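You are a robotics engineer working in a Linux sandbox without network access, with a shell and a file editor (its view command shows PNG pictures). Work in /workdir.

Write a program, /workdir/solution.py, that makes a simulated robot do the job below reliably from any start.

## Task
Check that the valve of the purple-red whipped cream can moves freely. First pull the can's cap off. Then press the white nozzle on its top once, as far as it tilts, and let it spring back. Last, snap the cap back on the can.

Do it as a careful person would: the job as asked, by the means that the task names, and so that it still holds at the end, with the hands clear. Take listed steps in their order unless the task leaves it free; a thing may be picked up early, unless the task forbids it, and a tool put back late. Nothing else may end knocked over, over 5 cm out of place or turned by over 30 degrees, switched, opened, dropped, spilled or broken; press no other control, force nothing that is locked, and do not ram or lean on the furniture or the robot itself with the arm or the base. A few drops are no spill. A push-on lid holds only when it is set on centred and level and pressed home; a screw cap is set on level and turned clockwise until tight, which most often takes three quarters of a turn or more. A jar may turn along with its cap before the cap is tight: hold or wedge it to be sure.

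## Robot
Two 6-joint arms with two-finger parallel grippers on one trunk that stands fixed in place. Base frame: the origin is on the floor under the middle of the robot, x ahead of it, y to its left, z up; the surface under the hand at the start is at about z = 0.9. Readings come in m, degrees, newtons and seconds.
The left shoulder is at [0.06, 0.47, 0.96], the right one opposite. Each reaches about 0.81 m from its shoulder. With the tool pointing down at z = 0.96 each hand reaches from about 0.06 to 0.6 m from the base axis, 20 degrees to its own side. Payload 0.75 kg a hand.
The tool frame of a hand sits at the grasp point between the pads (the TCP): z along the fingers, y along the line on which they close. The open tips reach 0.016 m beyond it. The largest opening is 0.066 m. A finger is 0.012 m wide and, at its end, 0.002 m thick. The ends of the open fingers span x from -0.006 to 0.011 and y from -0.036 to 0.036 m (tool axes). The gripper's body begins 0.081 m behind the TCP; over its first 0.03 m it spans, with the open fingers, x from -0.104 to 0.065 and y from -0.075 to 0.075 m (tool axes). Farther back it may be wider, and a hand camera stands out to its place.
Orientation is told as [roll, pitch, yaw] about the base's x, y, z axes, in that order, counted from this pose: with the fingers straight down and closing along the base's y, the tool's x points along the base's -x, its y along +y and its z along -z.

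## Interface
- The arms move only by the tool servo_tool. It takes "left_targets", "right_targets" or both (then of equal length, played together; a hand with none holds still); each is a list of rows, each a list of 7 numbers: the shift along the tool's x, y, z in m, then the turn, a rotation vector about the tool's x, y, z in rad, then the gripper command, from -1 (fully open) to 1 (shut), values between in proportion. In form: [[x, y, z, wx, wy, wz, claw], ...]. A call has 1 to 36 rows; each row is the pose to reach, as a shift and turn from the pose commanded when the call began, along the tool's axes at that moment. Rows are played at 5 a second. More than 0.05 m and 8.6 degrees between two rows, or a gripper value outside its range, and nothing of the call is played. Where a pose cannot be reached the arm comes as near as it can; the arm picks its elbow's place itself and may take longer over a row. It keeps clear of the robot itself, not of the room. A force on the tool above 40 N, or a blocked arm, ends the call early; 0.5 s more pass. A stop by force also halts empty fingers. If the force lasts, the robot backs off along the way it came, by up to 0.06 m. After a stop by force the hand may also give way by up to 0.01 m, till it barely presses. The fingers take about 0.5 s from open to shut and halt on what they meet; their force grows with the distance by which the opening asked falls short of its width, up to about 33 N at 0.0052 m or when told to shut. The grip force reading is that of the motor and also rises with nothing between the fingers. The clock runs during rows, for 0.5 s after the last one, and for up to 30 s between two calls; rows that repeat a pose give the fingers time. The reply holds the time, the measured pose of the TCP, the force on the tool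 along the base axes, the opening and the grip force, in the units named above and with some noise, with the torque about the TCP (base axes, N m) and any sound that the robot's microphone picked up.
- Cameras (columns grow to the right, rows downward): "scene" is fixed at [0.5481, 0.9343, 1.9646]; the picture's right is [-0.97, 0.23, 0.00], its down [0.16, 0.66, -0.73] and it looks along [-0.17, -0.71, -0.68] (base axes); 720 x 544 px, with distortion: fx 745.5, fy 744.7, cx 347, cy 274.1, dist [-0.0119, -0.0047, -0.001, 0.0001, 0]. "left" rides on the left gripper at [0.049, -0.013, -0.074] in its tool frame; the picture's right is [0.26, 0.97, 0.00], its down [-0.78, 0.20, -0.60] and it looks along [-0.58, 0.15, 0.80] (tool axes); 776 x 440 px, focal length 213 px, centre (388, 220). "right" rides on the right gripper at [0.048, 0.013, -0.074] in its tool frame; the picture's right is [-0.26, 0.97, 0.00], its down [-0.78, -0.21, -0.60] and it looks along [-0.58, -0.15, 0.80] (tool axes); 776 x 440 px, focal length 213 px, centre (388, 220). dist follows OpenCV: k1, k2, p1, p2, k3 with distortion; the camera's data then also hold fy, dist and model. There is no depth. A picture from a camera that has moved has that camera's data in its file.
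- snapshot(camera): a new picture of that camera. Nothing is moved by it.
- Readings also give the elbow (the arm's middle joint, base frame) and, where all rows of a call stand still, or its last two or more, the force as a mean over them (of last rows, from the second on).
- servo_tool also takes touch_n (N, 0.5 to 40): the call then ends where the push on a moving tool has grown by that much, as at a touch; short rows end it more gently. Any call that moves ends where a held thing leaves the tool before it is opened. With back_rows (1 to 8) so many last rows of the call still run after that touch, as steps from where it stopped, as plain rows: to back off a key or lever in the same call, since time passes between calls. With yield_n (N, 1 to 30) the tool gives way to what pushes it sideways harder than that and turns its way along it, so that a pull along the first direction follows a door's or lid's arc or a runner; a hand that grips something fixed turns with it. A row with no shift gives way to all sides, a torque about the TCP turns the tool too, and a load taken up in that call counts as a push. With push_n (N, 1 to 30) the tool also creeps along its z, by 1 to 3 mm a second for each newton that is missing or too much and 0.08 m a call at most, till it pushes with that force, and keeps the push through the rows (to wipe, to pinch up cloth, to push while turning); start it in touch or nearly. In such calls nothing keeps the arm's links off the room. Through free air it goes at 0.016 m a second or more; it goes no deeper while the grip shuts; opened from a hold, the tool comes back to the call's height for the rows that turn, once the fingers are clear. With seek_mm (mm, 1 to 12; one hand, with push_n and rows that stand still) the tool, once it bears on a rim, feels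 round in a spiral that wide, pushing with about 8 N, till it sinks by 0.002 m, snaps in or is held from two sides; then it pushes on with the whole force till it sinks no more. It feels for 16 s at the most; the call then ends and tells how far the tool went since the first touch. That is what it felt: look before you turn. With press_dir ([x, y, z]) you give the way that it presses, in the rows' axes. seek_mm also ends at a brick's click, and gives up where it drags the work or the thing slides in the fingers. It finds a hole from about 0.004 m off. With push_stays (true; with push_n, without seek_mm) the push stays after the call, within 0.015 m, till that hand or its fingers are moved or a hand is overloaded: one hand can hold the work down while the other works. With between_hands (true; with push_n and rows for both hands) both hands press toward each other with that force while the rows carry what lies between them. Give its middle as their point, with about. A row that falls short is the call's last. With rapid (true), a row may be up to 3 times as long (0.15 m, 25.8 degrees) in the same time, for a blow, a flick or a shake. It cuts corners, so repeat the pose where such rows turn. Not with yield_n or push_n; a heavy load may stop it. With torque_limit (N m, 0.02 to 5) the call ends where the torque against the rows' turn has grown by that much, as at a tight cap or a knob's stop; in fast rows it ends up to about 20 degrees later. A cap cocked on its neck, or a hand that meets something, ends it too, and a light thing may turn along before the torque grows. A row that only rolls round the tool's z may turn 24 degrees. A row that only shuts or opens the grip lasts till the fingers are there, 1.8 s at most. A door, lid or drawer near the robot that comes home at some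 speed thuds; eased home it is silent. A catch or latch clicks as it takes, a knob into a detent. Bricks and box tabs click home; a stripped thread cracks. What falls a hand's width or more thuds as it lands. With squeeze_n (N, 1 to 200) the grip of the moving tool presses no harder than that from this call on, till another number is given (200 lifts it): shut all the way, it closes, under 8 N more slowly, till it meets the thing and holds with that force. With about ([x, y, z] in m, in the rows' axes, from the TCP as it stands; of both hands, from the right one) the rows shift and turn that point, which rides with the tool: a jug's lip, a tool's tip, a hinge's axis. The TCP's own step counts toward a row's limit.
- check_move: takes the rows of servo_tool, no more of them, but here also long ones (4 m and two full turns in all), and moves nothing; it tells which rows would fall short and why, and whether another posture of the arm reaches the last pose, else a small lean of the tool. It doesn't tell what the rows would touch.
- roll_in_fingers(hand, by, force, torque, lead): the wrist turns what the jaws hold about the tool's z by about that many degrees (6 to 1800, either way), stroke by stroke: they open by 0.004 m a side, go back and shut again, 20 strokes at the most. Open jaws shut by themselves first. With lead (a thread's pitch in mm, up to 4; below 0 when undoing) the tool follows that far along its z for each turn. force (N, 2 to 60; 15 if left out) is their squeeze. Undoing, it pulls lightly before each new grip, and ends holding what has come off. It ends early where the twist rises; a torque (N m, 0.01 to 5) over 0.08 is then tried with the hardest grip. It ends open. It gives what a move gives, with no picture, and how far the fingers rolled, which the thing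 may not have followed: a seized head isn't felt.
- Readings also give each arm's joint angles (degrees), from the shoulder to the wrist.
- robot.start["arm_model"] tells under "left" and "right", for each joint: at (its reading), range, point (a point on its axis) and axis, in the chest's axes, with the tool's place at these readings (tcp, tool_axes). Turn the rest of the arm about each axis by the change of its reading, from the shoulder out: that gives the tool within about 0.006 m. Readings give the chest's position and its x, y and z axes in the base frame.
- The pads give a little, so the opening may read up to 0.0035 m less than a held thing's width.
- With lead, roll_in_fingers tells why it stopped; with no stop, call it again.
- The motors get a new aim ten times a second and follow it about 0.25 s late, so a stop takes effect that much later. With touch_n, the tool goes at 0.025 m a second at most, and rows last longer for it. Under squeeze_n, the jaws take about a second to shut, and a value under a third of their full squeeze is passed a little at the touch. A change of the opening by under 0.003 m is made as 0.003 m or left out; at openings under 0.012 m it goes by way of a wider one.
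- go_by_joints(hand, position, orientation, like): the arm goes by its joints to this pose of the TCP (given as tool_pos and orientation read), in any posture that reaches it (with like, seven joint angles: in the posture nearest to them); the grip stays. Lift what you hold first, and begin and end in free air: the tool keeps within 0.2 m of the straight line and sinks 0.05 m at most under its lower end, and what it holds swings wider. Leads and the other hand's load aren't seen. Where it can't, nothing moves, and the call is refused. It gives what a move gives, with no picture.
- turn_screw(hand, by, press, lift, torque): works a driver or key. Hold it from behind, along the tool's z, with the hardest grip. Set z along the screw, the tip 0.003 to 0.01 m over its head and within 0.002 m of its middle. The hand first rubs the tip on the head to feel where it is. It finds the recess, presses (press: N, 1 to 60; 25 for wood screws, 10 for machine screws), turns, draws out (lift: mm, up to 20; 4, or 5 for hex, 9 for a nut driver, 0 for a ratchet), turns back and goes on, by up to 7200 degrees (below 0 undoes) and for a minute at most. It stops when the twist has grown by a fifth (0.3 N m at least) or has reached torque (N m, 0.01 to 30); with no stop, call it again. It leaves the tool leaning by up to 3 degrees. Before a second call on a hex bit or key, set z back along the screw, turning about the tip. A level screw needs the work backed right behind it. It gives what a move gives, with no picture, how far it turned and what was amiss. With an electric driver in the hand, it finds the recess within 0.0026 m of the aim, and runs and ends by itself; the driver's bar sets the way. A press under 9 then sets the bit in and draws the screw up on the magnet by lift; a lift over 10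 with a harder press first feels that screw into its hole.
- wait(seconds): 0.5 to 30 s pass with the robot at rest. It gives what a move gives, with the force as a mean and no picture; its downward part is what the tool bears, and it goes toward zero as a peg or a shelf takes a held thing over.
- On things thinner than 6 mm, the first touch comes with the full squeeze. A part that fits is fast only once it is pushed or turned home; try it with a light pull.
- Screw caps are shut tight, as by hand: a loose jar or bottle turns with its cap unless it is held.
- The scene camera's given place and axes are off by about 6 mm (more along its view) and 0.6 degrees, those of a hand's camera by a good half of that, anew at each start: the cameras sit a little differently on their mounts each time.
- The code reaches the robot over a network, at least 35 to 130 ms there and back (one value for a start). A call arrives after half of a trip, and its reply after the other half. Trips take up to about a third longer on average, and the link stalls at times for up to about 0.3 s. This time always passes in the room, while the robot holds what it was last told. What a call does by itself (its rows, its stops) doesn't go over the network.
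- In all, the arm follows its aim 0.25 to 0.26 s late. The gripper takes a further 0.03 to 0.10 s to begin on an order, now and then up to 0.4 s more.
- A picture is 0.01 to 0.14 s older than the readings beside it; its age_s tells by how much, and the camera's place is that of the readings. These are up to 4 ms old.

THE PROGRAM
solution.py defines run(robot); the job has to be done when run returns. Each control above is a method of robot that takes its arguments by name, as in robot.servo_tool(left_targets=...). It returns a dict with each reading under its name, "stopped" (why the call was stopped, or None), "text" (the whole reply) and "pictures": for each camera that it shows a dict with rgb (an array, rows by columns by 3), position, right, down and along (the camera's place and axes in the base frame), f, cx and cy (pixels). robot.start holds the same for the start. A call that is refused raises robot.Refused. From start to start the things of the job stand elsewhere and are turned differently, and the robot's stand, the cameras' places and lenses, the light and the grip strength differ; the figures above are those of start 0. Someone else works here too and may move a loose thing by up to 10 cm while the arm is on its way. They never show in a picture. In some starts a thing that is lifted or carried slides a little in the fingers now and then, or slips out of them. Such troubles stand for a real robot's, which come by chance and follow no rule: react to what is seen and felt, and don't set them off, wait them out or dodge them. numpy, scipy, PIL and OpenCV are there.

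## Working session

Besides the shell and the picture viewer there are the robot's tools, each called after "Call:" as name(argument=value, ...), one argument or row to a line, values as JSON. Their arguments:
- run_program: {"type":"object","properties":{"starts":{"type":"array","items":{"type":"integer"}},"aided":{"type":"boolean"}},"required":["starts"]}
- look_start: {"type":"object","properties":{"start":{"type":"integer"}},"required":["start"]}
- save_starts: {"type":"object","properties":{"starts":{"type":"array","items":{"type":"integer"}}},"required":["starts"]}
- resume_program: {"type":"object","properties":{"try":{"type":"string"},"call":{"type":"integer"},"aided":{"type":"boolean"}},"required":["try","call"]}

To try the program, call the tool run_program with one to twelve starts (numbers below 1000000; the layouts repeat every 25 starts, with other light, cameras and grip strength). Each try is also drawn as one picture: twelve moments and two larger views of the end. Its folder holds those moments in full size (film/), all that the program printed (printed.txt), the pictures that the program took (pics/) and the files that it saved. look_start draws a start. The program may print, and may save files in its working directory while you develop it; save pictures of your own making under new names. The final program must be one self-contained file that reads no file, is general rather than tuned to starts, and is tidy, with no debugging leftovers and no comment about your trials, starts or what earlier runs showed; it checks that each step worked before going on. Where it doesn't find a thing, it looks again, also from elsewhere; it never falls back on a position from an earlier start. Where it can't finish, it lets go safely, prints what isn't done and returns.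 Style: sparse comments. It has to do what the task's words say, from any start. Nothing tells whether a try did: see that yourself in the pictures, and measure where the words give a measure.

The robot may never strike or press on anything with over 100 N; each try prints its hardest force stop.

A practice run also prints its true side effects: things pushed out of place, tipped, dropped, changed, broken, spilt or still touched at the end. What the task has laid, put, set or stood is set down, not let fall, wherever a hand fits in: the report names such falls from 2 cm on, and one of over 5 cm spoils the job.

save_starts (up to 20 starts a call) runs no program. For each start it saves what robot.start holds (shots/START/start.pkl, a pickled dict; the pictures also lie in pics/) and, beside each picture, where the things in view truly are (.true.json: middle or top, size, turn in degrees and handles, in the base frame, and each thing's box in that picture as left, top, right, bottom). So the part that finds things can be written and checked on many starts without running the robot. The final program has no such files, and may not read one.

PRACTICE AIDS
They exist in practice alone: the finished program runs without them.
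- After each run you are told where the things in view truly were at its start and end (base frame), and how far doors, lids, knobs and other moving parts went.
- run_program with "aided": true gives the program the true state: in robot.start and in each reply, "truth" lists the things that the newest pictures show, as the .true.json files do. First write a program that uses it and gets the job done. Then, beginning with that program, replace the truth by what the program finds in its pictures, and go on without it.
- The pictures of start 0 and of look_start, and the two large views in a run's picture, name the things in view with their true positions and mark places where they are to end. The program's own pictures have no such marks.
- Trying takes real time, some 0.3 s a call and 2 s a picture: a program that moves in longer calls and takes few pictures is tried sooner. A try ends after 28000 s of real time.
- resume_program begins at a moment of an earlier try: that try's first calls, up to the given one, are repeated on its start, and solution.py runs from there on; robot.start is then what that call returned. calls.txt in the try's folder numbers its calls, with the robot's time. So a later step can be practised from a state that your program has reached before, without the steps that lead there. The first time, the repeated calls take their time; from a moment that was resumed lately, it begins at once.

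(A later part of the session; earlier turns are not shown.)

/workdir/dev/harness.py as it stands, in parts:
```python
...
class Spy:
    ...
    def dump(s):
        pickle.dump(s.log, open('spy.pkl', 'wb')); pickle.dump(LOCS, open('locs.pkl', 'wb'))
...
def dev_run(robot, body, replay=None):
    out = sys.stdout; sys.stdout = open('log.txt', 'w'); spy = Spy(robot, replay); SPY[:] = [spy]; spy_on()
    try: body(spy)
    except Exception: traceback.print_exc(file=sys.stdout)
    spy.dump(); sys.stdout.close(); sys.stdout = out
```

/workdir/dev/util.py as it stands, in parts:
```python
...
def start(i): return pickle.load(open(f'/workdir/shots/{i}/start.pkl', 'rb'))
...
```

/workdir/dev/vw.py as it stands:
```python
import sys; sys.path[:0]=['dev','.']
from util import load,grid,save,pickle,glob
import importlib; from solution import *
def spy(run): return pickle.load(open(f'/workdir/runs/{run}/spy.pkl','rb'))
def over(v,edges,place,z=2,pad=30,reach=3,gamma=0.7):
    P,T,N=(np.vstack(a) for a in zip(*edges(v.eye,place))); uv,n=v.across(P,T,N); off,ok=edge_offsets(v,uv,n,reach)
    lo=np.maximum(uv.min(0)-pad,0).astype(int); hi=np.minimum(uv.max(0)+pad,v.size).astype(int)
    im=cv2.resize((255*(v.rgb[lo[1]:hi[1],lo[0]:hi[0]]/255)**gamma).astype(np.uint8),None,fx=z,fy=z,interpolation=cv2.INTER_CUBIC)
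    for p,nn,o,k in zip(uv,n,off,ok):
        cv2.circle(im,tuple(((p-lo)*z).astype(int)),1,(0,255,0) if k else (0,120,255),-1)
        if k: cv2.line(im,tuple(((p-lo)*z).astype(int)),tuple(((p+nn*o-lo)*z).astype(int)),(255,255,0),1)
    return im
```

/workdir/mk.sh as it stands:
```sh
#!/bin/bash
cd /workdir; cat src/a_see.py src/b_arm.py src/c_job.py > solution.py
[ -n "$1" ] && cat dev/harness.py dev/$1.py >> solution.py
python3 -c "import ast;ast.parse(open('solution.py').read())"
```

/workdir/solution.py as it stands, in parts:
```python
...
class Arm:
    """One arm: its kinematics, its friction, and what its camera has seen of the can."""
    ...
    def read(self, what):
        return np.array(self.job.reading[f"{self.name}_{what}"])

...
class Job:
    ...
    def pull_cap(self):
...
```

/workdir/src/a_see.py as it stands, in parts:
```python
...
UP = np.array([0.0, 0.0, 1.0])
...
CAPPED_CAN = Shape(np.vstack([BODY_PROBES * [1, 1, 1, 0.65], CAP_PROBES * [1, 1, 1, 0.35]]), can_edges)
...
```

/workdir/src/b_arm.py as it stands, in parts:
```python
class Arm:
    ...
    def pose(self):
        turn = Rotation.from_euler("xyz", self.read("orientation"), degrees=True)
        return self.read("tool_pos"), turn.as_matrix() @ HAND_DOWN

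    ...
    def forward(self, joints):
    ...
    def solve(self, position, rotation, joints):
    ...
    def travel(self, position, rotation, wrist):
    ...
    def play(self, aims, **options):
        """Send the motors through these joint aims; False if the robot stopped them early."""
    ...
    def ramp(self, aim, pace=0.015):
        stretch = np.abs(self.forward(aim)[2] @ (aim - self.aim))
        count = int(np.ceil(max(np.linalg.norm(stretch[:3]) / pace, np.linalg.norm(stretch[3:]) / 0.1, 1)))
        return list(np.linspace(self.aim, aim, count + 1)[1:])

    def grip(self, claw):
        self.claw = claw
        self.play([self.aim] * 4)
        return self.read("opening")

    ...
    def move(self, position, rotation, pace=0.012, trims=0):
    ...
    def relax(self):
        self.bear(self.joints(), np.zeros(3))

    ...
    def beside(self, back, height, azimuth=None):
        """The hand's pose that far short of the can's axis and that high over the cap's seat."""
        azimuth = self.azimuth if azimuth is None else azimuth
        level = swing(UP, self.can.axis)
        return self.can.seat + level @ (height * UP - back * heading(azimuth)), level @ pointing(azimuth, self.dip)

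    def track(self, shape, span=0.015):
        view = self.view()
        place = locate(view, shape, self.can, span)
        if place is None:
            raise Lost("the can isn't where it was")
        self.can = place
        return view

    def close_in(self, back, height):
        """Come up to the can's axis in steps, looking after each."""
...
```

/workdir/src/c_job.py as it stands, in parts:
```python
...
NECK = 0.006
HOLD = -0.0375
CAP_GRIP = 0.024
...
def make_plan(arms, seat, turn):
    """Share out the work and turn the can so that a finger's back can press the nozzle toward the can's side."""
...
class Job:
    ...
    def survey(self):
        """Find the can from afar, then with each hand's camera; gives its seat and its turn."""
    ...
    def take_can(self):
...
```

View /workdir/pics/o.png

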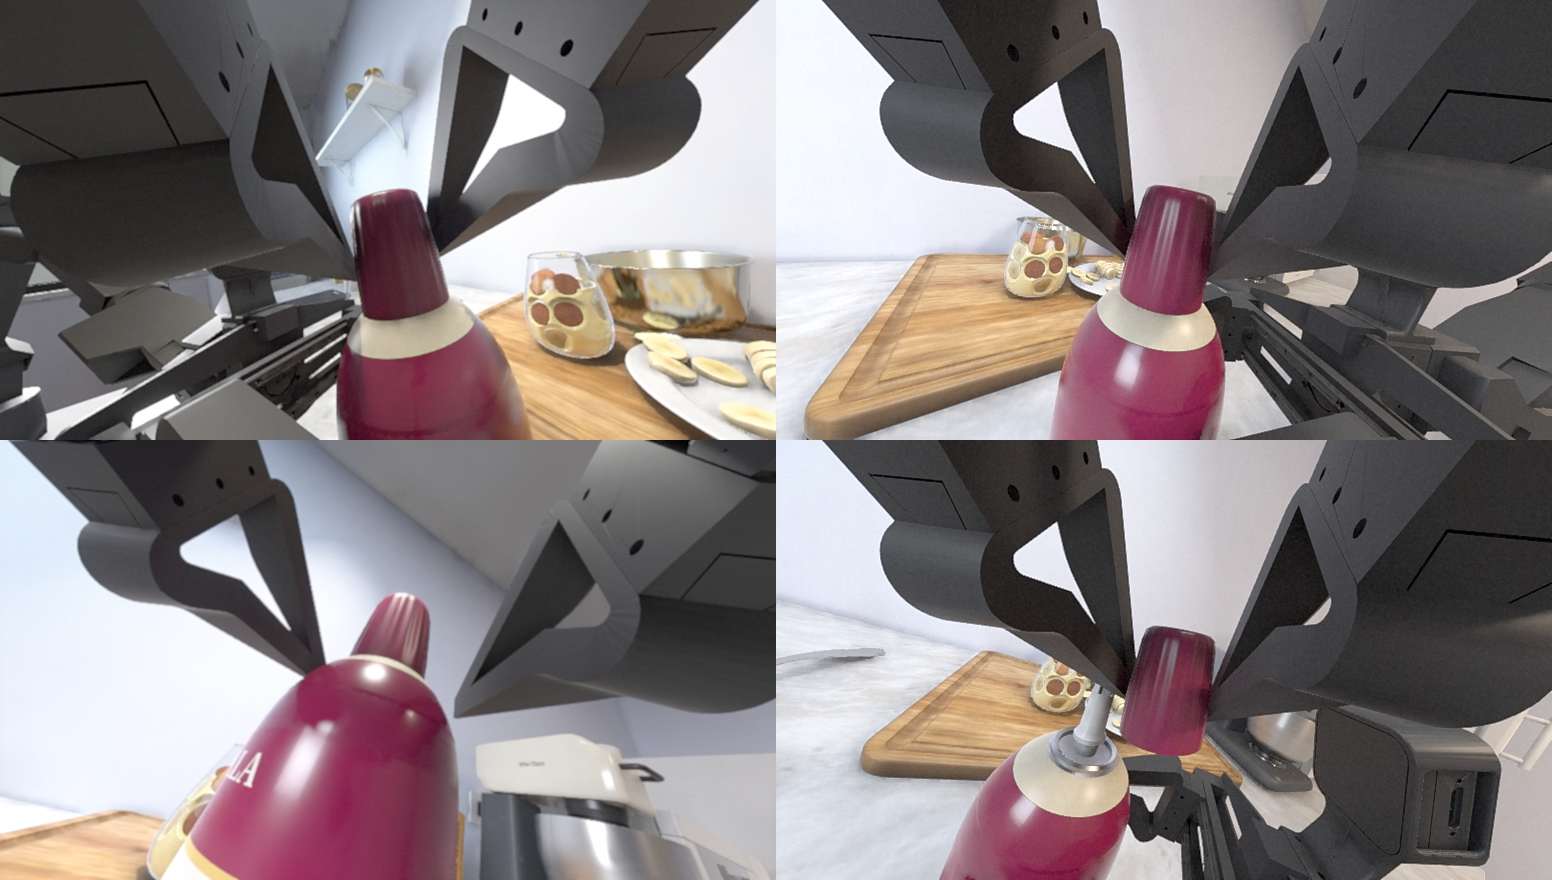

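```bash
cd /workdir && head -50 runs/009_start22/calls.txt | tail -12 | cut -c1-120; cat > dev/x2.py <<'EOF'
def body(robot):
    j = Job(robot); j.take_can(); opener = j.opener
    opener.travel(*opener.beside(0.09, CAP_GRIP + 0.01), 1)
    opener.track(CAPPED_CAN, 0.037); opener.close_in(0.04, CAP_GRIP); opener.relax(); opener.grip(1); opener.track(CAPPED_CAN, 0.007)
    joints = opener.joints()
    for force in (24, 30, 36):
        opener.play([opener.ramp(joints + opener.lag + (force * opener.can.axis) @ opener.forward(joints)[2][:3] / opener.STIFFNESS + np.clip((force * opener.can.axis) @ opener.forward(joints)[2][:3] / opener.STIFFNESS, -opener.slack / 2, opener.slack / 2) - opener.way * opener.slack / 2)[-1]])
        print(j.reading['right_grip_force'], j.reading['left_wrist_force'], j.reading['left_tool_pos'])
        if 'heard' in j.reading['text']: break
def run(robot): dev_run(robot, body, ('009_start22', 43))
EOF
./mk.sh x2
```

```text
39 49.7 s servo_tool
40 49.8 s snapshot
41 51.2 s servo_tool
42 52.8 s servo_tool
43 52.8 s snapshot
44 54.4 s servo_tool
45 55.6 s servo_tool
46 56.8 s servo_tool
47 58.0 s servo_tool
48 59.2 s servo_tool
49 60.4 s servo_tool
50 62.1 s servo_tool
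```

Call:
resume_program(
  try="009_start22",
  call=43,
  aided=true,
)

```text
start 22: the program ran to its end; ended at 58 s after 1 calls; force stops 0; side effects: cream can was pushed out of place; cream can is still touched; cream can/cap is still touched; picture: runs/010_start22/film.png
truly, at the start (base frame, m): whipped cream can middle [0.497, -0.067, 0.984], turned -177.0 degrees; can cap middle [0.497, -0.067, 1.088], turned -177.0 degrees; measuring jug middle [0.375, 0.64, 0.972], turned -80.0 degrees; kitchen scale tare button middle [0.498, 0.549, 0.919], slid to -0.0 (shut 0.0, open 0.002); kitchen scale middle [0.58, 0.61, 0.909], turned -86.0 degrees; stemless glass middle [0.67, 0.39, 0.96], turned -92.0 degrees
truly, at the end (base frame, m): whipped cream can middle [0.479, -0.087, 0.986], turned 149.0 degrees; can cap middle [0.474, -0.081, 1.09], turned 149.0 degrees; banana slice middle [0.685, -0.198, 0.937], turned 74.0 degrees; banana slice middle [0.697, -0.169, 0.934], turned -38.0 degrees; banana slice middle [0.717, -0.148, 0.931], turned -120.0 degrees; banana slice middle [0.716, -0.196, 0.931], turned 46.0 degrees; banana slice middle [0.751, -0.109, 0.936], turned 159.0 degrees; banana slice middle [0.716, -0.226, 0.939], turned -150.0 degrees; glass of banana pudding middle [0.765, -0.027, 0.98], turned -92.0 degrees; embossed plate middle [0.752, -0.174, 0.929], turned -78.0 degrees; banana slice middle [0.768, -0.168, 0.939], turned 99.0 degrees; banana slice middle [0.78, -0.104, 0.94], turned -10.0 degrees; banana slice middle [0.776, -0.134, 0.932], turned 74.0 degrees; banana slice middle [0.778, -0.166, 0.94], turned -81.0 degrees; banana slice middle [0.788, -0.166, 0.94], turned -81.0 degrees; wooden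 cutting board middle [0.784, -0.149, 0.91], turned -92.0 degrees
truly, parts that move: kitchen scale tare button slides from 0 (shut) to 2 (open) mm: -0 at the start, -0 to -0 on the way, -0 at the end
```

```bash
cd /workdir && tail -n +66 runs/010_start22/log.txt | cut -c1-220 | tail -14
```

```text
    self.job.call("servo_tool", **{f"{self.name}_targets": rows}, **options)
    ~~~~~~~~~~~~~^^^^^^^^^^^^^^^^^^^^^^^^^^^^^^^^^^^^^^^^^^^^^^^^^^^^^^^^^^^
  File "solution.py", line 535, in call
    self.reading = getattr(self.robot, name)(**arguments)
                   ~~~~~~~~~~~~~~~~~~~~~~~~~^^^^^^^^^^^^^
  File "solution.py", line 648, in call
    o = s.old.pop(0) if s.old else getattr(s.r, name)(**k)
                                   ~~~~~~~~~~~~~~~~~~^^^^^
           ~~~~~~~~~~~~^^
Refused: row 1 steps farther than a row can; nothing moved
```

```bash
cd /workdir && cat > dev/x2.py <<'EOF'
def body(robot):
    j = Job(robot); j.take_can(); opener = j.opener
    opener.travel(*opener.beside(0.09, CAP_GRIP + 0.01), 1)
    opener.track(CAPPED_CAN, 0.037); opener.close_in(0.04, CAP_GRIP); opener.relax(); opener.grip(1); opener.track(CAPPED_CAN, 0.007)
    joints = opener.joints()
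    for force in (24, 28, 32, 36):
        bend = (force * opener.can.axis) @ opener.forward(joints)[2][:3] / opener.STIFFNESS
        opener.play(opener.ramp(joints + opener.lag + bend + np.clip(bend, -opener.slack / 2, opener.slack / 2) - opener.way * opener.slack / 2, 0.04))
        print(j.reading['right_grip_force'], j.reading['left_wrist_force'], j.reading['left_tool_pos'], (opener.forward(opener.aim)[0] - opener.pose()[0]) * 1000)
        if 'heard' in j.reading['text'] or j.reading['stopped']: break
def run(robot): dev_run(robot, body, ('009_start22', 43))
EOF
./mk.sh x2
```

```text
(no output)
```

Call:
resume_program(
  try="009_start22",
  call=43,
  aided=true,
)

```text
start 22: the program ran to its end; ended at 63 s after 4 calls; force stops 0; side effects: cream can was pushed out of place; cream can is still touched; cream can/cap is still touched; picture: runs/011_start22/film.png
truly, at the start (base frame, m): whipped cream can middle [0.497, -0.067, 0.984], turned -177.0 degrees; can cap middle [0.497, -0.067, 1.088], turned -177.0 degrees; measuring jug middle [0.375, 0.64, 0.972], turned -80.0 degrees; kitchen scale tare button middle [0.498, 0.549, 0.919], slid to -0.0 (shut 0.0, open 0.002); kitchen scale middle [0.58, 0.61, 0.909], turned -86.0 degrees; stemless glass middle [0.67, 0.39, 0.96], turned -92.0 degrees
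truly, at the end (base frame, m): whipped cream can middle [0.479, -0.087, 0.986], turned 148.0 degrees; can cap middle [0.473, -0.082, 1.089], turned 146.0 degrees; banana slice middle [0.685, -0.198, 0.937], turned 74.0 degrees; banana slice middle [0.697, -0.169, 0.934], turned -38.0 degrees; banana slice middle [0.717, -0.148, 0.931], turned -120.0 degrees; banana slice middle [0.716, -0.196, 0.931], turned 46.0 degrees; banana slice middle [0.751, -0.109, 0.936], turned 159.0 degrees; banana slice middle [0.716, -0.226, 0.939], turned -150.0 degrees; glass of banana pudding middle [0.765, -0.027, 0.98], turned -92.0 degrees; embossed plate middle [0.752, -0.174, 0.929], turned -78.0 degrees; banana slice middle [0.768, -0.168, 0.939], turned 99.0 degrees; banana slice middle [0.78, -0.104, 0.94], turned -10.0 degrees; banana slice middle [0.776, -0.134, 0.932], turned 74.0 degrees; banana slice middle [0.778, -0.166, 0.94], turned -81.0 degrees; banana slice middle [0.778, -0.198, 0.946], turned -93.0 degrees; banana slice middle [0.776, -0.2, 0.939], turned -176.0 degrees
truly, parts that move: kitchen scale tare button slides from 0 (shut) to 2 (open) mm: -0 at the start, -0 to -0 on the way, -0 at the end
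```

```bash
cd /workdir && tail -n 10 runs/011_start22/log.txt | cut -c1-220
```

```text
#43 body/track snap right
     loc can [65 75 75 75 75] seat=[ 474.   -80.9 1070.5] lean=[-4.   3.6] moved=[ 0.6 -0.  -0.4]
#44 dev_run/body r t=59.5 p=[ 471.5  -79.6 1098.6] F=[  6   3 -25] op=32.2 can=[479 -87 986]/4/148.0 cap=[ 474  -81 1090]/4/147.0  
30.9 [1.2, -1.2, 22.6] [0.5116, -0.0645, 1.0203] [-12.7  -3.4  76.9]
#45 dev_run/body r t=60.5 p=[ 471.7  -78.  1102.8] F=[ 11   7 -24] op=31.1 can=[479 -87 986]/4/148.0 cap=[ 474  -81 1090]/4/145.0  
27.8 [0.7, 1.1, 23.4] [0.5116, -0.0644, 1.0202] [-14.7  -5.6  81.1]
#46 dev_run/body r t=61.8 p=[ 472.1  -76.5 1108.3] F=[ 17  11 -24] op=29.2 can=[479 -87 986]/4/148.0 cap=[ 474  -81 1090]/4/145.0  
27.6 [1.6, -1.3, 22.6] [0.5114, -0.0646, 1.0201] [-16.9  -7.7  84. ]
#47 dev_run/body r t=63.1 p=[ 472.1  -74.8 1112.8] F=[ 23  17 -23] op=27.4 can=[479 -87 986]/4/148.0 cap=[ 473  -82 1089]/4/146.0  
30.1 [0.3, -0.1, 22.9] [0.511, -0.0648, 1.02] [-18.9 -10.2  87.9]
```

```bash
cd /workdir && cat > dev/k3.py <<'EOF'
import sys; sys.path[:0]=['dev']
from vw import *
import solution as M
np.set_printoptions(precision=1,suppress=True,linewidth=200)
class Fake:
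    Refused=Exception
    def __init__(s,L): s.start=L[0]; s.L=L[1:]; s.n=0
    def __getattr__(s,n):
        def f(**k): s.n+=1; return s.L.pop(0)
        return f
play0=Arm.play
def play1(s,aims,**k):
    q0=s.joints(); r=play0(s,aims,**k); q1=s.joints()
    if s.job.robot.n>=int(sys.argv[2]):
        J=s.forward(q1)[2]; F=s.read('wrist_force'); T=s.read('ft_torque')
        print(s.job.robot.n,'e',np.degrees(aims[-1]-q1),'K*e',(aims[-1]-q1)*s.STIFFNESS,'-JtF',-J.T@np.r_[F,T],'dq',np.degrees(q1-q0),'Jz',J[2]*100,F)
    return r
Arm.play=play1
j=Job(Fake(spy(sys.argv[1]))); j.take_can()
try: j.pull_cap()
except Exception as e: print(e)
EOF
python3 dev/k3.py 009_start22 41;  python3 dev/k3.py 009_start15 32; python3 -c "
import sys; sys.path[:0]=['dev']
from util import *
print(start(0)['arm_model']['right']); print(start(0).keys())"
```

```text
41 e [ 0.  -1.3 -0.3  0.3  0.3 -0. ] K*e [ 0.1 -4.8 -2.1  0.8  0.8 -0. ] -JtF [ 0.7 -0.2  1.6 -0.   1.   0.1] dq [-0.  -0.  -0.  -0.  -0.  -0.1] Jz [  0.  -56.3 -45.4   6.7 -11.1   0. ] [5.8 3.5 1.4]
42 e [ 0.  -1.2 -0.4  0.3  0.3 -0. ] K*e [ 0.1 -4.8 -2.4  0.8  0.9 -0. ] -JtF [0.3 0.3 1.4 0.1 1.  0.2] dq [ 0. -0.  0. -0. -0.  0.] Jz [  0.  -56.3 -45.4   6.7 -11.1   0. ] [3.2 2.9 1.1]
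44 e [ 0.2 -3.  -1.2  0.7 -0.3 -0.1] K*e [  0.7 -11.5  -7.3   2.   -0.9  -0.3] -JtF [ 0.3 -8.1 -6.4  0.9 -1.1 -0.1] dq [-0.  -0.  -0.  -0.1  0.2  0. ] Jz [  0.  -56.2 -45.3   6.7 -11.1   0. ] [  0.3   0.4 -15.1]
45 e [ 0.3 -3.6 -1.5  0.9 -0.5  0.3] K*e [  0.8 -14.   -9.2   2.4  -1.5   0.9] -JtF [ 0.1 -8.8 -5.9  1.1 -1.   0.2] dq [ 0.  -0.  -0.   0.   0.1 -0.5] Jz [  0.  -56.2 -45.3   6.7 -11.1   0. ] [  3.2   3.1 -14.9]
46 e [ 0.3 -4.3 -1.6  0.8 -0.6  0.5] K*e [  1.  -16.3 -10.1   2.2  -1.7   1.3] -JtF [  0.6 -10.6  -6.5   1.3  -1.    0.2] dq [ 0.   0.  -0.1  0.2 -0.1 -0.2] Jz [  0.  -56.3 -45.4   6.7 -11.1   0. ] [  6.3   4.4 -16.8]
47 e [ 0.4 -4.8 -1.8  1.1 -0.8 -0. ] K*e [  1.2 -18.5 -11.1   2.8  -2.4  -0.1] -JtF [  1.2 -12.6  -8.5   1.5  -1.6   0.1] dq [ 0.  -0.  -0.1 -0.1  0.1  0.5] Jz [  0.  -56.3 -45.4   6.7 -11.1   0. ] [  6.5   2.5 -20.1]
48 e [ 0.5 -5.3 -2.   0.6 -0.8  0.5] K*e [  1.3 -20.4 -12.4   1.7  -2.5   1.3] -JtF [  0.7 -14.3 -10.    1.8  -2.    0.2] dq [ 0.  -0.1 -0.1  0.6 -0.1 -0.5] Jz [  0.  -56.3 -45.5   6.8 -11.1   0. ] [  5.5   3.1 -23.5]
49 e [ 0.4 -5.9 -2.   1.1 -0.6  0.1] K*e [  1.1 -22.6 -12.5   2.8  -1.9   0.2] -JtF [  1.3 -13.4  -5.5   1.3  -0.    0.2] dq [ 0.2 -0.  -0.3 -0.3 -0.3  0.4] Jz [  0.  -56.4 -45.6   6.7 -11.3   0. ] [ 16.9  12.  -17.7]
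50 e [ 0.5 -6.4 -1.9  0.5 -0.8  0.9] K*e [  1.3 -24.6 -12.1   1.2  -2.2   2.2] -JtF [  1.5 -15.9  -8.2   1.7  -0.5   0.2] dq [ 0.  -0.1 -0.4  0.7 -0.  -0.8] Jz [  0.  -56.5 -45.7   6.8 -11.2   0. ] [ 14.7  10.3 -23.3]
51 e [ 0.4 -6.9 -1.6  1.1 -0.9 -0.4] K*e [  1.  -26.7 -10.    2.8  -2.6  -0.9] -JtF [  1.5 -16.1  -6.8   1.3   0.4   0. ] dq [ 0.2 -0.1 -0.6 -0.5 -0.   1.2] Jz [  0.  -56.6 -45.9   6.7 -11.4   0. ] [ 19.1  15.  -22. ]
52 e [ 0.4 -7.5 -1.6  1.  -1.  -0.2] K*e [  1.1 -28.8 -10.4   2.7  -2.9  -0.6] -JtF [  1.6 -17.8  -8.1   1.6   0.2   0.1] dq [ 0.  -0.  -0.2  0.2 -0.  -0.1] Jz [  0.  -56.7 -45.9   6.7 -11.5   0. ] [ 19.4  15.1 -25. ]
53 e [ 0.5 -8.1 -2.   0.3 -0.9  0.8] K*e [  1.5 -31.  -12.5   0.7  -2.5   2. ] -JtF [ 0.5  0.7  1.8 -0.1  0.7  0. ] dq [-0.  -0.   0.1  0.9 -0.2 -1. ] Jz [  0.  -56.7 -46.    6.8 -11.3   0. ] [4.5 2.7 3.1]
54 e [ 0.3 -7.9 -1.4  1.3 -1.  -0.3] K*e [  0.8 -30.2  -8.8   3.3  -2.9  -0.8] -JtF [ 0.3  1.   2.4 -0.3  1.2  0. ] dq [ 0.3 -0.8 -0.9 -0.9 -0.   1.1] Jz [  0.  -56.7 -46.4   6.7 -11.8   0. ] [4.9 4.  3.6]
55 e [-0.1 -0.4 -1.4  0.6  0.1 -0.2] K*e [-0.4 -1.7 -8.5  1.6  0.2 -0.6] -JtF [ -1.7  -6.5 -10.3   1.   -4.5  -0.1] dq [-0.   0.8 -4.8 -9.4  7.7 11. ] Jz [  0.  -56.2 -45.5   6.6 -13.    0. ] [-16.9 -11.2 -18.8]
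32 e [ 0.1 -1.1 -0.6 -0.1 -0.1  0.1] K*e [ 0.3 -4.3 -3.5 -0.3 -0.2  0.3] -JtF [-0.1 -0.3  0.9  0.1  0.3  0.1] dq [ 0.   0.  -0.1 -0.2  0.3  0.3] Jz [ -0.  -52.6 -45.1   0.8 -15.4   0. ] [ 2.7 -3.5  1.3]
33 e [ 0.1 -1.2 -0.5  0.  -0.1 -0. ] K*e [ 0.3 -4.4 -3.2  0.  -0.3 -0.1] -JtF [ 0.8 -0.3 -0.3  0.1 -0.3 -0.1] dq [-0.   0.  -0.1 -0.1  0.   0.1] Jz [ -0.  -52.6 -45.1   0.8 -15.4   0. ] [ 1.   1.2 -0.1]
35 e [-0.  -2.7 -1.4 -0.2 -0.4  0.4] K*e [ -0.  -10.5  -8.9  -0.6  -1.3   1. ] -JtF [-0.3 -8.8 -8.6  0.2 -2.9  0. ] dq [ 0.  -0.  -0.  -0.1  0.2  0.1] Jz [ -0.  -52.6 -45.1   0.8 -15.3   0. ] [ -3.3   2.7 -18.7]
36 e [-0.2 -3.4 -1.6  0.7 -0.8 -0.5] K*e [ -0.7 -13.1 -10.1   1.8  -2.4  -1.2] -JtF [-0.  -9.5 -7.8  0.1 -2.3 -0. ] dq [ 0.2  0.  -0.1 -0.9  0.2  0.8] Jz [ -0.  -52.6 -45.1   0.7 -15.4   0. ] [  0.4  -0.8 -18.8]
37 e [-0.2 -2.1 -0.8  0.2 -0.3 -0.1] K*e [-0.7 -8.2 -5.1  0.6 -0.9 -0.3] -JtF [-0.3 -4.  -2.9  0.1 -1.1  0.1] dq [-0.  -1.8 -1.1  0.5 -0.7 -0.4] Jz [ -0.  -52.6 -46.    0.7 -16.1   0. ] [ 1.1 -2.3 -6.3]
38 e [-0.2  0.1 -1.4  0.4  0.6 -0.4] K*e [-0.6  0.5 -9.   1.   1.7 -1. ] -JtF [-0.9 -1.1 -5.3 -0.  -2.9  0.1] dq [-0.2  1.  -6.6 -0.2  8.7  0.2] Jz [ -0.  -52.6 -45.5   0.9 -15.5   0. ] [-11.5  11.1  -8.1]
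{'at': [35.74, -11.85, 0.0, 77.23, 0.11, 115.08, 35.68], 'range': [[-175.0, 175.0], [-104.0, 70.0], [0.0, 0.0], [2.0, 178.0], [-175.0, 175.0], [-105.0, 126.0], [-175.0, 175.0]], 'point': [[0.06, -0.47, -0.0481], [0.06, -0.47, 0.0], [0.06, -0.47, 0.0], [0.0573, -0.4719, 0.3058], [0.2049, -0.3657, 0.3892], [0.2787, -0.3126, 0.4308], [0.2779, -0.313, 0.3261]], 'axis': [[0.0, 0.0, 1.0], [-0.5842, 0.8116, 0.0], [0.0, 0.0, 0.0], [-0.5842, 0.8116, 0.0], [0.7379, 0.5311, 0.4166], [-0.5848, 0.8111, 0.0018], [-0.0076, -0.0033, -1.0]], 'slides': [False, False, False, False, False, False, False], 'tcp': [0.2772, -0.3133, 0.2311], 'tool_axes': [[-1.0, -0.0011, 0.0068], [-0.0012, 1.0, -0.0033], [-0.0068, -0.0033, -1.0]]}
dict_keys(['stopped', 'text', 'clock', 'left_tool_pos', 'left_orientation', 'left_wrist_force', 'left_ft_torque', 'left_opening', 'left_grip_force', 'left_joint angles', 'left_elbow', 'right_tool_pos', 'right_orientation', 'right_wrist_force', 'right_ft_torque', 'right_opening', 'right_grip_force', 'right_joint angles', 'right_elbow', 'chest position', 'chest axes', 'pictures', 'arm_model'])
```

```bash
cd /workdir && grep -n "push_n\|press_dir" dev/*.py | head; cat > dev/x3.py <<'EOF'
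def body(robot):
    j = Job(robot); plan = j.plan = make_plan(j.arms, *j.survey()); h = plan.holder
    h.azimuth, h.dip = plan.grasp, plan.hold_dip
    h.travel(*h.beside(0.1, NECK), -1); h.track(CAPPED_CAN, 0.037); h.close_in(0.045, NECK)
    h.move(*h.beside(0, HOLD), pace=0.006, trims=1); h.relax(); h.grip(1)
    p0, R0, _ = h.forward(h.aim); D = []
    def stairs(zs, tag):
        for z in zs:
            aim = h.solve(p0 + UP * z / 1000, R0, h.aim)
            h.play(h.ramp(aim) + [aim] * 5); q = h.joints(); r = j.reading
            D.append((tag, z, aim, q, r[h.name + '_mean force'], r[h.name + '_ft_torque'], h.forward(q)))
            print('   D', tag, z, 'z', round(h.pose()[0][2] * 1000, 1), 'e', np.degrees(aim - q).round(2).tolist(), np.array(r[h.name + '_mean force']), r[h.name + '_ft_torque'])
    stairs([-5, -10, -20, -35, -50, -65, -50, -35, -20, -10, 0, 10, 20, 30, 40, 50, 60, 70, 60, 50, 40, 30, 20, 10, 0], 'can')
    h.grip(-1)
    stairs([10, 20, 30, 40, 50, 60, 50, 40, 30, 20, 10], 'air')
    pickle.dump(D, open('D.pkl', 'wb'))
def run(robot): dev_run(robot, body, ('009_start15', 20))
EOF
./mk.sh x3
```

```text
(no output)
```

Call:
resume_program(
  try="009_start15",
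  call=20,
  aided=true,
)

```text
start 15: the program ran to its end; ended at 97 s after 37 calls; force stops 0; side effects: none; picture: runs/012_start15/film.png
truly, at the start (base frame, m): whipped cream can middle [0.393, 0.061, 0.984], turned 26.0 degrees; can cap middle [0.393, 0.061, 1.088], turned 26.0 degrees; stand mixer beater middle [0.62, -0.56, 1.031], turned to 0.0 degrees (shut 0.0, open 180.0); mixer bowl middle [0.62, -0.578, 1.016], turned -90.0 degrees; stand mixer head middle [0.701, -0.56, 1.186], turned to -0.0 degrees (shut 0.0, open 50.0)
truly, at the end (base frame, m): whipped cream can middle [0.403, 0.077, 0.984], turned 37.0 degrees; can cap middle [0.403, 0.077, 1.088], turned 37.0 degrees; vanilla wafer middle [0.717, 0.01, 1.005], turned -92.0 degrees; glass of banana pudding middle [0.715, 0.023, 0.98], turned -92.0 degrees; banana slice middle [0.647, -0.119, 0.934], turned -38.0 degrees; banana slice middle [0.635, -0.148, 0.937], turned 74.0 degrees; banana slice middle [0.667, -0.098, 0.931], turned -120.0 degrees; banana slice middle [0.701, -0.059, 0.936], turned 159.0 degrees; banana slice middle [0.666, -0.146, 0.931], turned 46.0 degrees; banana slice middle [0.73, -0.054, 0.94], turned -10.0 degrees; banana slice middle [0.666, -0.176, 0.939], turned -150.0 degrees; embossed plate middle [0.702, -0.124, 0.929], turned -78.0 degrees; banana slice middle [0.726, -0.084, 0.932], turned 74.0 degrees; banana slice middle [0.718, -0.118, 0.939], turned 99.0 degrees; banana slice middle [0.728, -0.116, 0.94], turned -81.0 degrees; banana slice middle [0.697, -0.171, 0.932], turned 129.0 degrees
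truly, parts that move: stand mixer beater turns from 0 (shut) to 180 (open) degrees: 0 at the start, 0 to 0 on the way, 0 at the end; stand mixer head turns from 0 (shut) to 50 (open) degrees: -0 at the start, -0 to -0 on the way, -0 at the end
```

```bash
cd /workdir && grep -A3 "^   D\|Trace" runs/012_start15/log.txt | grep -v "^#\|^--" | cut -c1-160; grep "^#" runs/012_start15/log.txt | tail -n +21 | sed 's/.*can=/can=/' | cut -c1-28 | tr '\n' ' '
```

```text
   D can -5 z 1028.7 e [-0.13, -0.84, -0.19, 0.13, -1.06, -0.13] [2.2 2.7 2.3] [-0.47, 0.2, 0.08]
   D can -10 z 1028.8 e [-0.14, -0.64, -0.04, 0.3, -0.55, -0.22] [0.1 2.1 5.2] [-0.57, 0.39, -0.05]
   D can -20 z 1028.8 e [-0.12, 0.09, 0.04, 0.33, -0.14, -0.28] [0.6 3.2 8.4] [-0.53, 0.36, -0.06]
   D can -35 z 1028.4 e [-0.1, 0.94, 0.5, 0.37, 0.42, -0.32] [ 1.2  2.6 13.6] [-0.44, 0.27, 0.01]
   D can -50 z 1028.0 e [-0.14, 2.03, 0.81, 0.17, 0.54, -0.17] [ 0.9  1.8 19.2] [-0.44, 0.23, 0.04]
   D can -65 z 1027.9 e [-0.11, 3.01, 0.99, 0.23, 1.4, -0.21] [ 0.9  3.  26.2] [-0.39, 0.3, -0.05]
   D can -50 z 1027.9 e [-0.11, 1.6, 0.79, 0.22, 1.9, -0.23] [ 3.1  6.9 15.1] [0.63, -0.37, -0.06]
   D can -35 z 1028.1 e [-0.12, 0.67, 0.46, 0.19, 1.23, -0.21] [5.2 8.7 8.8] [0.63, -0.42, 0.03]
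   D can -20 z 1027.7 e [-0.08, -0.32, -0.0, 0.4, 0.92, -0.28] [1.  4.  2.8] [0.66, -0.33, -0.05]
   D can -10 z 1027.9 e [-0.09, -0.93, -0.38, 0.38, 0.83, -0.24] [2.7 4.4 0.1] [0.56, -0.39, 0.06]
   D can 0 z 1028.1 e [-0.15, -1.49, -0.74, 0.12, 0.59, -0.01] [ 1.1  2.6 -0. ] [0.49, -0.33, 0.02]
   D can 10 z 1028.4 e [-0.1, -2.25, -0.76, 0.18, 0.23, -0.13] [-0.7  0.2 -3.7] [0.53, -0.27, -0.05]
   D can 20 z 1029.5 e [-0.04, -2.83, -0.98, 0.45, 0.03, -0.35] [-0.6  0.7 -6.9] [0.41, -0.26, -0.01]
   D can 30 z 1036.8 e [-0.09, -3.02, -1.13, 0.19, 0.2, -0.13] [  0.4   0.1 -12.2] [0.32, -0.32, 0.03]
   D can 40 z 1046.9 e [-0.09, -2.91, -1.26, 0.21, 0.22, -0.16] [ -0.5   1.1 -12.4] [0.4, -0.2, -0.02]
   D can 50 z 1056.4 e [-0.06, -3.04, -1.14, 0.28, 0.24, -0.21] [ -0.3   0.7 -12.3] [0.36, -0.18, -0.06]
   D can 60 z 1076.2 e [-0.15, -2.22, -0.93, -0.31, -0.0, 0.22] [ 0.2  0.8 -6.6] [0.41, -0.24, 0.08]
   D can 70 z 1092.0 e [-0.11, -2.09, -0.41, 0.46, 0.06, -0.31] [ -0.4   1.5 -12.3] [0.42, -0.22, -0.04]
   D can 60 z 1095.6 e [-0.08, -1.24, 0.38, 0.3, -0.56, -0.14] [ 5.2 10.7 -1.9] [-0.46, 0.34, -0.03]
   D can 50 z 1093.6 e [-0.03, -0.47, 0.23, 0.4, -0.34, -0.31] [3.9 6.5 1.6] [-0.48, 0.21, 0.03]
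   D can 40 z 1091.7 e [-0.01, 0.16, 0.4, 0.64, -0.38, -0.54] [1.3 1.7 4.7] [-0.49, 0.23, 0.04]
   D can 30 z 1082.8 e [0.02, 0.33, 0.37, 0.66, -0.52, -0.56] [1.2 1.6 4.3] [-0.45, 0.28, 0.03]
   D can 20 z 1077.3 e [0.02, 0.58, 0.49, 0.47, -0.26, -0.36] [1.2 1.4 6.4] [-0.56, 0.31, 0.07]
   D can 10 z 1077.1 e [0.02, 1.28, 0.66, 0.46, 0.01, -0.34] [1.6 1.8 9.8] [-0.53, 0.24, 0.06]
   D can 0 z 1076.9 e [0.01, 1.81, 0.94, 0.28, 0.51, -0.22] [ 2.8  3.1 13.7] [-0.45, 0.25, 0.05]
   D air 10 z 1067.8 e [0.04, -0.67, -0.09, 0.51, 5.14, -0.4] [1.1 2.2 6.1] [-0.37, 0.28, -0.04]
   D air 20 z 1064.6 e [-0.03, -1.62, -0.7, 0.25, 5.68, -0.18] [ 1.6  3.  -2.4] [0.4, -0.2, -0.02]
   D air 30 z 1060.6 e [-0.02, -2.45, -1.27, 0.25, 5.55, -0.17] [ 0.3  0.5 -9.1] [0.41, -0.22, -0.01]
   D air 40 z 1070.8 e [-0.02, -2.23, -1.55, 0.44, 5.61, -0.29] [-0.5  0.3 -9.3] [0.37, -0.17, -0.03]
   D air 50 z 1080.1 e [0.04, -2.14, -1.83, 0.56, 5.79, -0.4] [-0.5  0.5 -9.4] [0.41, -0.15, -0.01]
   D air 60 z 1091.1 e [0.05, -1.87, -2.02, 0.79, 5.72, -0.63] [-0.5  0.7 -8.9] [0.42, -0.2, -0.05]
   D air 50 z 1094.7 e [0.05, -1.05, -1.17, 0.77, 5.07, -0.61] [1.6 2.6 0. ] [-0.47, 0.22, 0.05]
   D air 40 z 1097.0 e [0.06, -0.17, -0.76, 0.77, 4.91, -0.62] [0.1 0.5 5. ] [-0.43, 0.19, -0.02]
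   D air 30 z 1088.1 e [0.01, -0.27, -0.46, 0.49, 4.81, -0.41] [0.8 2.3 6.4] [-0.41, 0.26, 0.02]
   D air 20 z 1078.4 e [0.08, -0.39, -0.27, 0.75, 4.84, -0.62] [0.8 2.  6. ] [-0.39, 0.22, 0.0]
   D air 10 z 1067.5 e [0.08, -0.72, 0.16, 0.72, 4.65, -0.64] [1.3 1.5 6. ] [-0.42, 0.22, 0.06]
can=[394  61 984]/0/25.0 cap can=[394  62 984]/1/25.0 cap can=[394  61 984]/1/25.0 cap can=[394  61 984]/1/25.0 cap can=[394  62 984]/1/25.0 cap can=[394  61 984]/1/25.0 cap can=[394  61 984]/1/25.0 cap can=[394  61 984]/1/25.0 cap can=[393  60 984]/0/25.0 cap can=[393  60 984]/0/25.0 cap can=[393  59 984]/0/25.0 cap can=[393  60 984]/1/25.0 cap can=[393  60 985]/1/25.0 cap can=[393  60 993]/2/25.0 cap can=[ 394   60 1002]/2/25.0  can=[ 394   61 1012]/2/25.0  can=[398  69 984]/1/37.0 cap can=[ 399   72 1000]/1/38.0  can=[ 401   73 1004]/2/38.0  can=[ 400   72 1002]/3/38.0  can=[ 400   72 1000]/4/38.0  can=[400  71 991]/4/37.0 cap can=[401  71 986]/4/37.0 cap can=[400  71 986]/4/37.0 cap can=[400  71 986]/4/37.0 cap can=[404  76 984]/0/37.0 cap can=[403  77 984]/0/37.0 cap can=[403  77 984]/0/37.0 cap can=[403  77 984]/0/37.0 cap can=[403  77 984]/0/37.0 cap can=[403  77 984]/0/37.0 cap can=[403  77 984]/0/37.0 cap can=[403  77 984]/0/37.0 cap can=[403  77 984]/0/37.0 cap can=[403  77 984]/0/37.0 cap can=[403  77 984]/0/37.0 cap can=[403  77 984]/0/37.0 cap 
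```

```bash
cd /workdir && grep "^#" runs/012_start15/log.txt | sed -n '36,48p' | cut -c1-250; python3 - <<'EOF'
import sys; sys.path[:0]=['dev','.']
from vw import *
S=spy('012_start15'); print(S[46]['text'][-600:])
EOF
cat > dev/x2.py <<'EOF'
def body(robot):
    j = Job(robot); j.take_can(); opener = h = j.opener
    opener.travel(*opener.beside(0.09, CAP_GRIP + 0.01), 1)
    opener.track(CAPPED_CAN, 0.037); opener.close_in(0.04, CAP_GRIP); opener.relax(); opener.grip(1); opener.track(CAPPED_CAN, 0.007)
    p0, R0, _ = h.forward(h.aim)
    for z in (20, 35, 45, 55, 65, 75, 85):
        aim = h.solve(p0 + opener.can.axis * z / 1000, R0, h.aim)
        h.play(h.ramp(aim) + [aim] * 2); q = h.joints()
        print('   D', z, 'e', np.degrees(aim - q).round(2).tolist(), j.reading['right_grip_force'], j.reading['left_wrist_force'], j.reading['left_tool_pos'])
        if 'heard' in j.reading['text'] or j.reading['stopped']: break
def run(robot): dev_run(robot, body, ('009_start22', 43))
EOF
./mk.sh x2
```

```text
#36 body/stairs r t=59.6 p=[ 387.6   65.3 1056.4] F=[  0   1 -12] op=63.2 can=[ 394   61 1012]/2/25.0 cap=[ 396   64 1116]/2/25.0  
#37 body/stairs r t=61.3 p=[ 387.4   65.  1076.2] F=[ 0  2 -2] op=35.0 can=[398  69 984]/1/37.0 cap=[ 399   68 1088]/1/37.0  stopped in row 5 (right hand): the held thing left the tool; the commanded pose is now the measured one
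#38 body/stairs r t=63.5 p=[ 387.5   66.6 1092. ] F=[  0   2 -12] op=35.0 can=[ 399   72 1000]/1/38.0 cap=[ 399   69 1104]/1/37.0  
#39 body/stairs r t=65.2 p=[ 387.7   65.9 1095.6] F=[ 5 11 -2] op=35.0 can=[ 401   73 1004]/2/38.0 cap=[ 399   68 1108]/2/37.0  
#40 body/stairs r t=67.0 p=[ 386.8   63.8 1093.6] F=[3 6 3] op=35.0 can=[ 400   72 1002]/3/38.0 cap=[ 398   66 1106]/3/37.0  
#41 body/stairs r t=68.8 p=[ 386.1   63.  1091.7] F=[1 1 4] op=35.0 can=[ 400   72 1000]/4/38.0 cap=[ 397   65 1104]/4/37.0  
#42 body/stairs r t=70.5 p=[ 386.1   62.6 1082.8] F=[0 3 4] op=35.0 can=[400  71 991]/4/37.0 cap=[ 397   65 1095]/4/37.0  
#43 body/stairs r t=72.3 p=[ 386.3   62.3 1077.3] F=[0 1 7] op=35.0 can=[401  71 986]/4/37.0 cap=[ 397   65 1089]/4/37.0  
#44 body/stairs r t=74.1 p=[ 385.8   61.6 1077.1] F=[ 1  1 10] op=35.0 can=[400  71 986]/4/37.0 cap=[ 397   64 1090]/4/37.0  
#45 body/stairs r t=75.8 p=[ 385.9   61.3 1076.9] F=[ 3  3 13] op=35.0 can=[400  71 986]/4/37.0 cap=[ 397   64 1090]/5/37.0  
#46 body/grip r t=77.7 p=[ 385.7   61.4 1077.2] F=[ 0 -2  2] op=66.0 can=[404  76 984]/0/37.0 cap=[ 404   76 1088]/0/37.0  
#47 body/stairs r t=79.4 p=[ 385.9   61.6 1067.8] F=[1 3 7] op=66.0 can=[403  77 984]/0/37.0 cap=[ 403   77 1088]/0/37.0  
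#48 body/stairs r t=81.2 p=[ 385.9   61.9 1064.6] F=[ 2  2 -4] op=66.0 can=[403  77 984]/0/37.0 cap=[ 403   77 1088]/0/37.0  
 [-170.5, -83.5, -131.1]
right_wrist_force: [-0.3, -1.5, 2.2]
right_mean force: [-0.24, -0.92, 1.85]
right_ft_torque: [-0.46, 0.26, 0.0]
right_opening: 0.066
right_grip_force: 0.1
right_joint angles: [58.5, 22.7, 0.0, 99.4, 0.0, -38.4, -1.1]
right_elbow: [0.149, -0.3252, 1.214]
right hand out of reach, approached as far as the arm can: row 1 (row 1: the arm can't take that pose from this posture; short by 0.0 m and 3.0 degrees)
right joints allow a turn about the tool's z of: [170.0, -170.0]
chest position: [-0.0001, -0.0, 0.9601]
chest axes: [[1.0, 0.0, 0.0], [0.0, 1.0, 0.0], [0.0, 0.0, 1.0]]
```

Call:
resume_program(
  try="009_start22",
  call=43,
  aided=true,
)

```text
start 22: the program ran to its end; ended at 65 s after 4 calls; force stops 0; side effects: cream can was pushed out of place; cream can is still touched; cream can/cap is still touched; picture: runs/013_start22/film.png
truly, at the start (base frame, m): whipped cream can middle [0.497, -0.067, 0.984], turned -177.0 degrees; can cap middle [0.497, -0.067, 1.088], turned -177.0 degrees; measuring jug middle [0.375, 0.64, 0.972], turned -80.0 degrees; kitchen scale tare button middle [0.498, 0.549, 0.919], slid to -0.0 (shut 0.0, open 0.002); kitchen scale middle [0.58, 0.61, 0.909], turned -86.0 degrees; stemless glass middle [0.67, 0.39, 0.96], turned -92.0 degrees
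truly, at the end (base frame, m): whipped cream can middle [0.475, -0.088, 0.985], turned 148.0 degrees; can cap middle [0.47, -0.085, 1.104], turned 149.0 degrees; valve stem middle [0.473, -0.086, 1.068], turned to 0.0 degrees (shut -14.0, open 14.0); banana slice middle [0.685, -0.198, 0.937], turned 74.0 degrees; banana slice middle [0.697, -0.169, 0.934], turned -38.0 degrees; banana slice middle [0.717, -0.148, 0.931], turned -120.0 degrees; banana slice middle [0.716, -0.196, 0.931], turned 46.0 degrees; banana slice middle [0.751, -0.109, 0.936], turned 159.0 degrees; banana slice middle [0.716, -0.226, 0.939], turned -150.0 degrees; glass of banana pudding middle [0.765, -0.027, 0.98], turned -92.0 degrees; embossed plate middle [0.752, -0.174, 0.929], turned -78.0 degrees; banana slice middle [0.768, -0.168, 0.939], turned 99.0 degrees; banana slice middle [0.78, -0.104, 0.94], turned -10.0 degrees; banana slice middle [0.776, -0.134, 0.932], turned 74.0 degrees; banana slice middle [0.778, -0.166, 0.94], turned -81.0 degrees; banana slice middle [0.778, -0.198, 0.946], turned -93.0 degrees
truly, parts that move: kitchen scale tare button slides from 0 (shut) to 2 (open) mm: -0 at the start, -0 to -0 on the way, -0 at the end; valve stem turns from -14 (shut) to 14 (open) degrees: 0 at the start, 0 to 0 on the way, 0 at the end
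```

```bash
cd /workdir && tail -n 15 runs/013_start22/log.txt | cut -c1-220
```

```text
     move miss=[ 0.4 -0.4  1.6] 0.2deg q=[ 37  10  89  41  31 -57]
#40 close_in/track snap right
     loc can [67 82 82 82 82] seat=[ 473.4  -80.9 1070.9] lean=[-4.5  3.8] moved=[0.1 0.6 0.3]
#41 relax/bear r t=51.2 p=[ 471.7  -80.5 1096.3] F=[6 4 1] op=65.9 can=[480 -87 986]/5/149.0 cap=[ 473  -80 1090]/5/149.0  
#42 body/grip r t=52.8 p=[ 471.5  -80.4 1096.2] F=[3 3 1] op=32.6 can=[480 -87 986]/5/149.0 cap=[ 474  -80 1090]/5/149.0  
#43 body/track snap right
     loc can [65 75 75 75 75] seat=[ 474.   -80.9 1070.5] lean=[-4.   3.6] moved=[ 0.6 -0.  -0.4]
#44 dev_run/body r t=59.8 p=[ 468.8  -82.4 1096.7] F=[-19 -13 -20] op=32.2 can=[477 -88 986]/4/148.0 cap=[ 471  -84 1089]/4/148.0  
   D 20 e [0.26, -1.75, -2.06, 0.56, -0.17, 0.15] 32.9 [1.7, -2.1, 24.0] [0.5095, -0.0665, 1.0201]
#45 dev_run/body r t=61.5 p=[ 469.2  -79.8 1108.1] F=[-14 -10 -20] op=29.2 can=[476 -88 985]/3/148.0 cap=[ 471  -85 1089]/3/147.0  
   D 35 e [0.18, -2.18, -1.91, 0.75, -0.27, 0.06] 29.1 [1.0, -1.6, 22.4] [0.5084, -0.0672, 1.0196]
#46 dev_run/body r t=63.2 p=[ 469.   -78.5 1118.3] F=[-16 -11 -22] op=26.3 can=[474 -89 985]/3/148.0 cap=[ 470  -87 1089]/3/148.0  
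   D 45 e [0.15, -2.25, -1.7, 0.92, -0.51, -0.28] 28.3 [0.8, -1.7, 23.4] [0.5072, -0.0682, 1.0191]
#47 dev_run/body r t=64.9 p=[ 470.1  -75.3 1137.1] F=[-2 -2 -9] op=24.4 can=[475 -88 985]/1/148.0 cap=[ 470  -85 1104]/3/149.0 ['heard: pop'] 
   D 55 e [0.08, -2.13, -0.97, 0.3, 0.05, -0.12] 33.2 [2.4, -3.5, 22.4] [0.5086, -0.0671, 1.0179]
```

```bash
cd /workdir && python3 - <<'EOF'
import sys,re; sys.path[:0]=['dev','.']
from vw import *
for run in ('009_start15','009_start22','012_start15','013_start22'):
    S=spy(run)
    for n,o in enumerate(S):
        for l in o.get('text','').split('\n'):
            if l and not re.match(r'(clock|left_|right_|chest|stops so|(left|right) joints allow|heard|stopped)',l) and 'pictures' in o and not o['pictures']: print(run,n,l[:200])
S=spy('012_start15')
for n in range(34,50): print(n,S[n]['right_joint angles'],S[n]['right_orientation'])
S=spy('013_start22')
for n in (42,44,45,46,47): print(n,S[n]['right_joint angles'],S[n]['right_orientation'],S[n]['right_ft_torque'])
EOF
```

```text
012_start15 46 right hand out of reach, approached as far as the arm can: row 1 (row 1: the arm can't take that pose from this posture; short by 0.0 m and 3.0 degrees)
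34 [58.6, 24.4, 0.0, 99.7, 0.2, -33.2, -1.3] [-50.1, -88.6, 108.6]
35 [58.6, 23.5, 0.0, 99.1, 0.2, -31.6, -1.3] [-49.6, -88.6, 108.1]
36 [58.6, 22.6, 0.0, 98.3, 0.2, -30.0, -1.3] [-50.2, -88.6, 108.7]
37 [58.6, 21.0, 0.0, 97.2, 0.7, -28.1, -1.6] [-84.2, -89.0, 142.5]
38 [58.6, 20.1, 0.0, 95.8, 0.1, -26.5, -1.3] [-118.0, -88.7, 176.6]
39 [58.5, 20.1, 0.0, 95.9, -0.1, -27.5, -1.1] [-144.2, -88.0, -157.3]
40 [58.5, 20.1, 0.0, 96.8, -0.1, -29.3, -1.0] [-156.3, -87.3, -145.2]
41 [58.5, 20.4, 0.0, 97.5, -0.1, -31.0, -1.0] [-161.9, -86.6, -139.5]
42 [58.5, 21.1, 0.0, 98.3, -0.1, -32.5, -1.0] [-162.0, -86.6, -139.4]
43 [58.5, 21.8, 0.0, 98.7, -0.1, -34.4, -1.1] [-164.4, -86.0, -137.1]
44 [58.5, 22.2, 0.0, 99.1, -0.1, -36.3, -1.1] [-167.8, -84.9, -133.7]
45 [58.5, 22.7, 0.0, 99.4, 0.0, -38.3, -1.1] [-170.6, -83.6, -131.0]
46 [58.5, 22.7, 0.0, 99.4, 0.0, -38.4, -1.1] [-170.5, -83.5, -131.1]
47 [58.5, 24.0, 0.0, 99.9, -0.1, -41.4, -1.1] [-171.9, -82.5, -129.6]
48 [58.5, 24.0, 0.0, 100.0, 0.0, -40.4, -1.1] [-170.6, -83.5, -131.0]
49 [58.5, 23.9, 0.0, 99.9, 0.0, -38.6, -1.1] [-167.5, -85.0, -134.1]
42 [36.6, 9.6, 0.0, 89.4, 41.5, 30.9, -56.8] [-11.7, -58.4, 73.5] [-0.05, -0.4, -0.22]
44 [36.6, 9.7, 0.0, 87.8, 37.3, 34.0, -52.3] [-9.5, -56.2, 71.8] [0.33, -0.31, -0.28]
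45 [36.9, 9.9, 0.0, 85.1, 34.5, 36.1, -49.0] [-9.3, -55.8, 71.7] [0.23, -0.32, -0.33]
46 [37.0, 10.0, 0.0, 83.1, 32.8, 37.8, -46.7] [-9.0, -55.7, 71.4] [0.42, -0.35, -0.38]
47 [37.2, 9.9, 0.0, 80.3, 31.7, 38.9, -44.8] [-9.7, -57.1, 71.8] [0.2, -0.1, -0.08]
```

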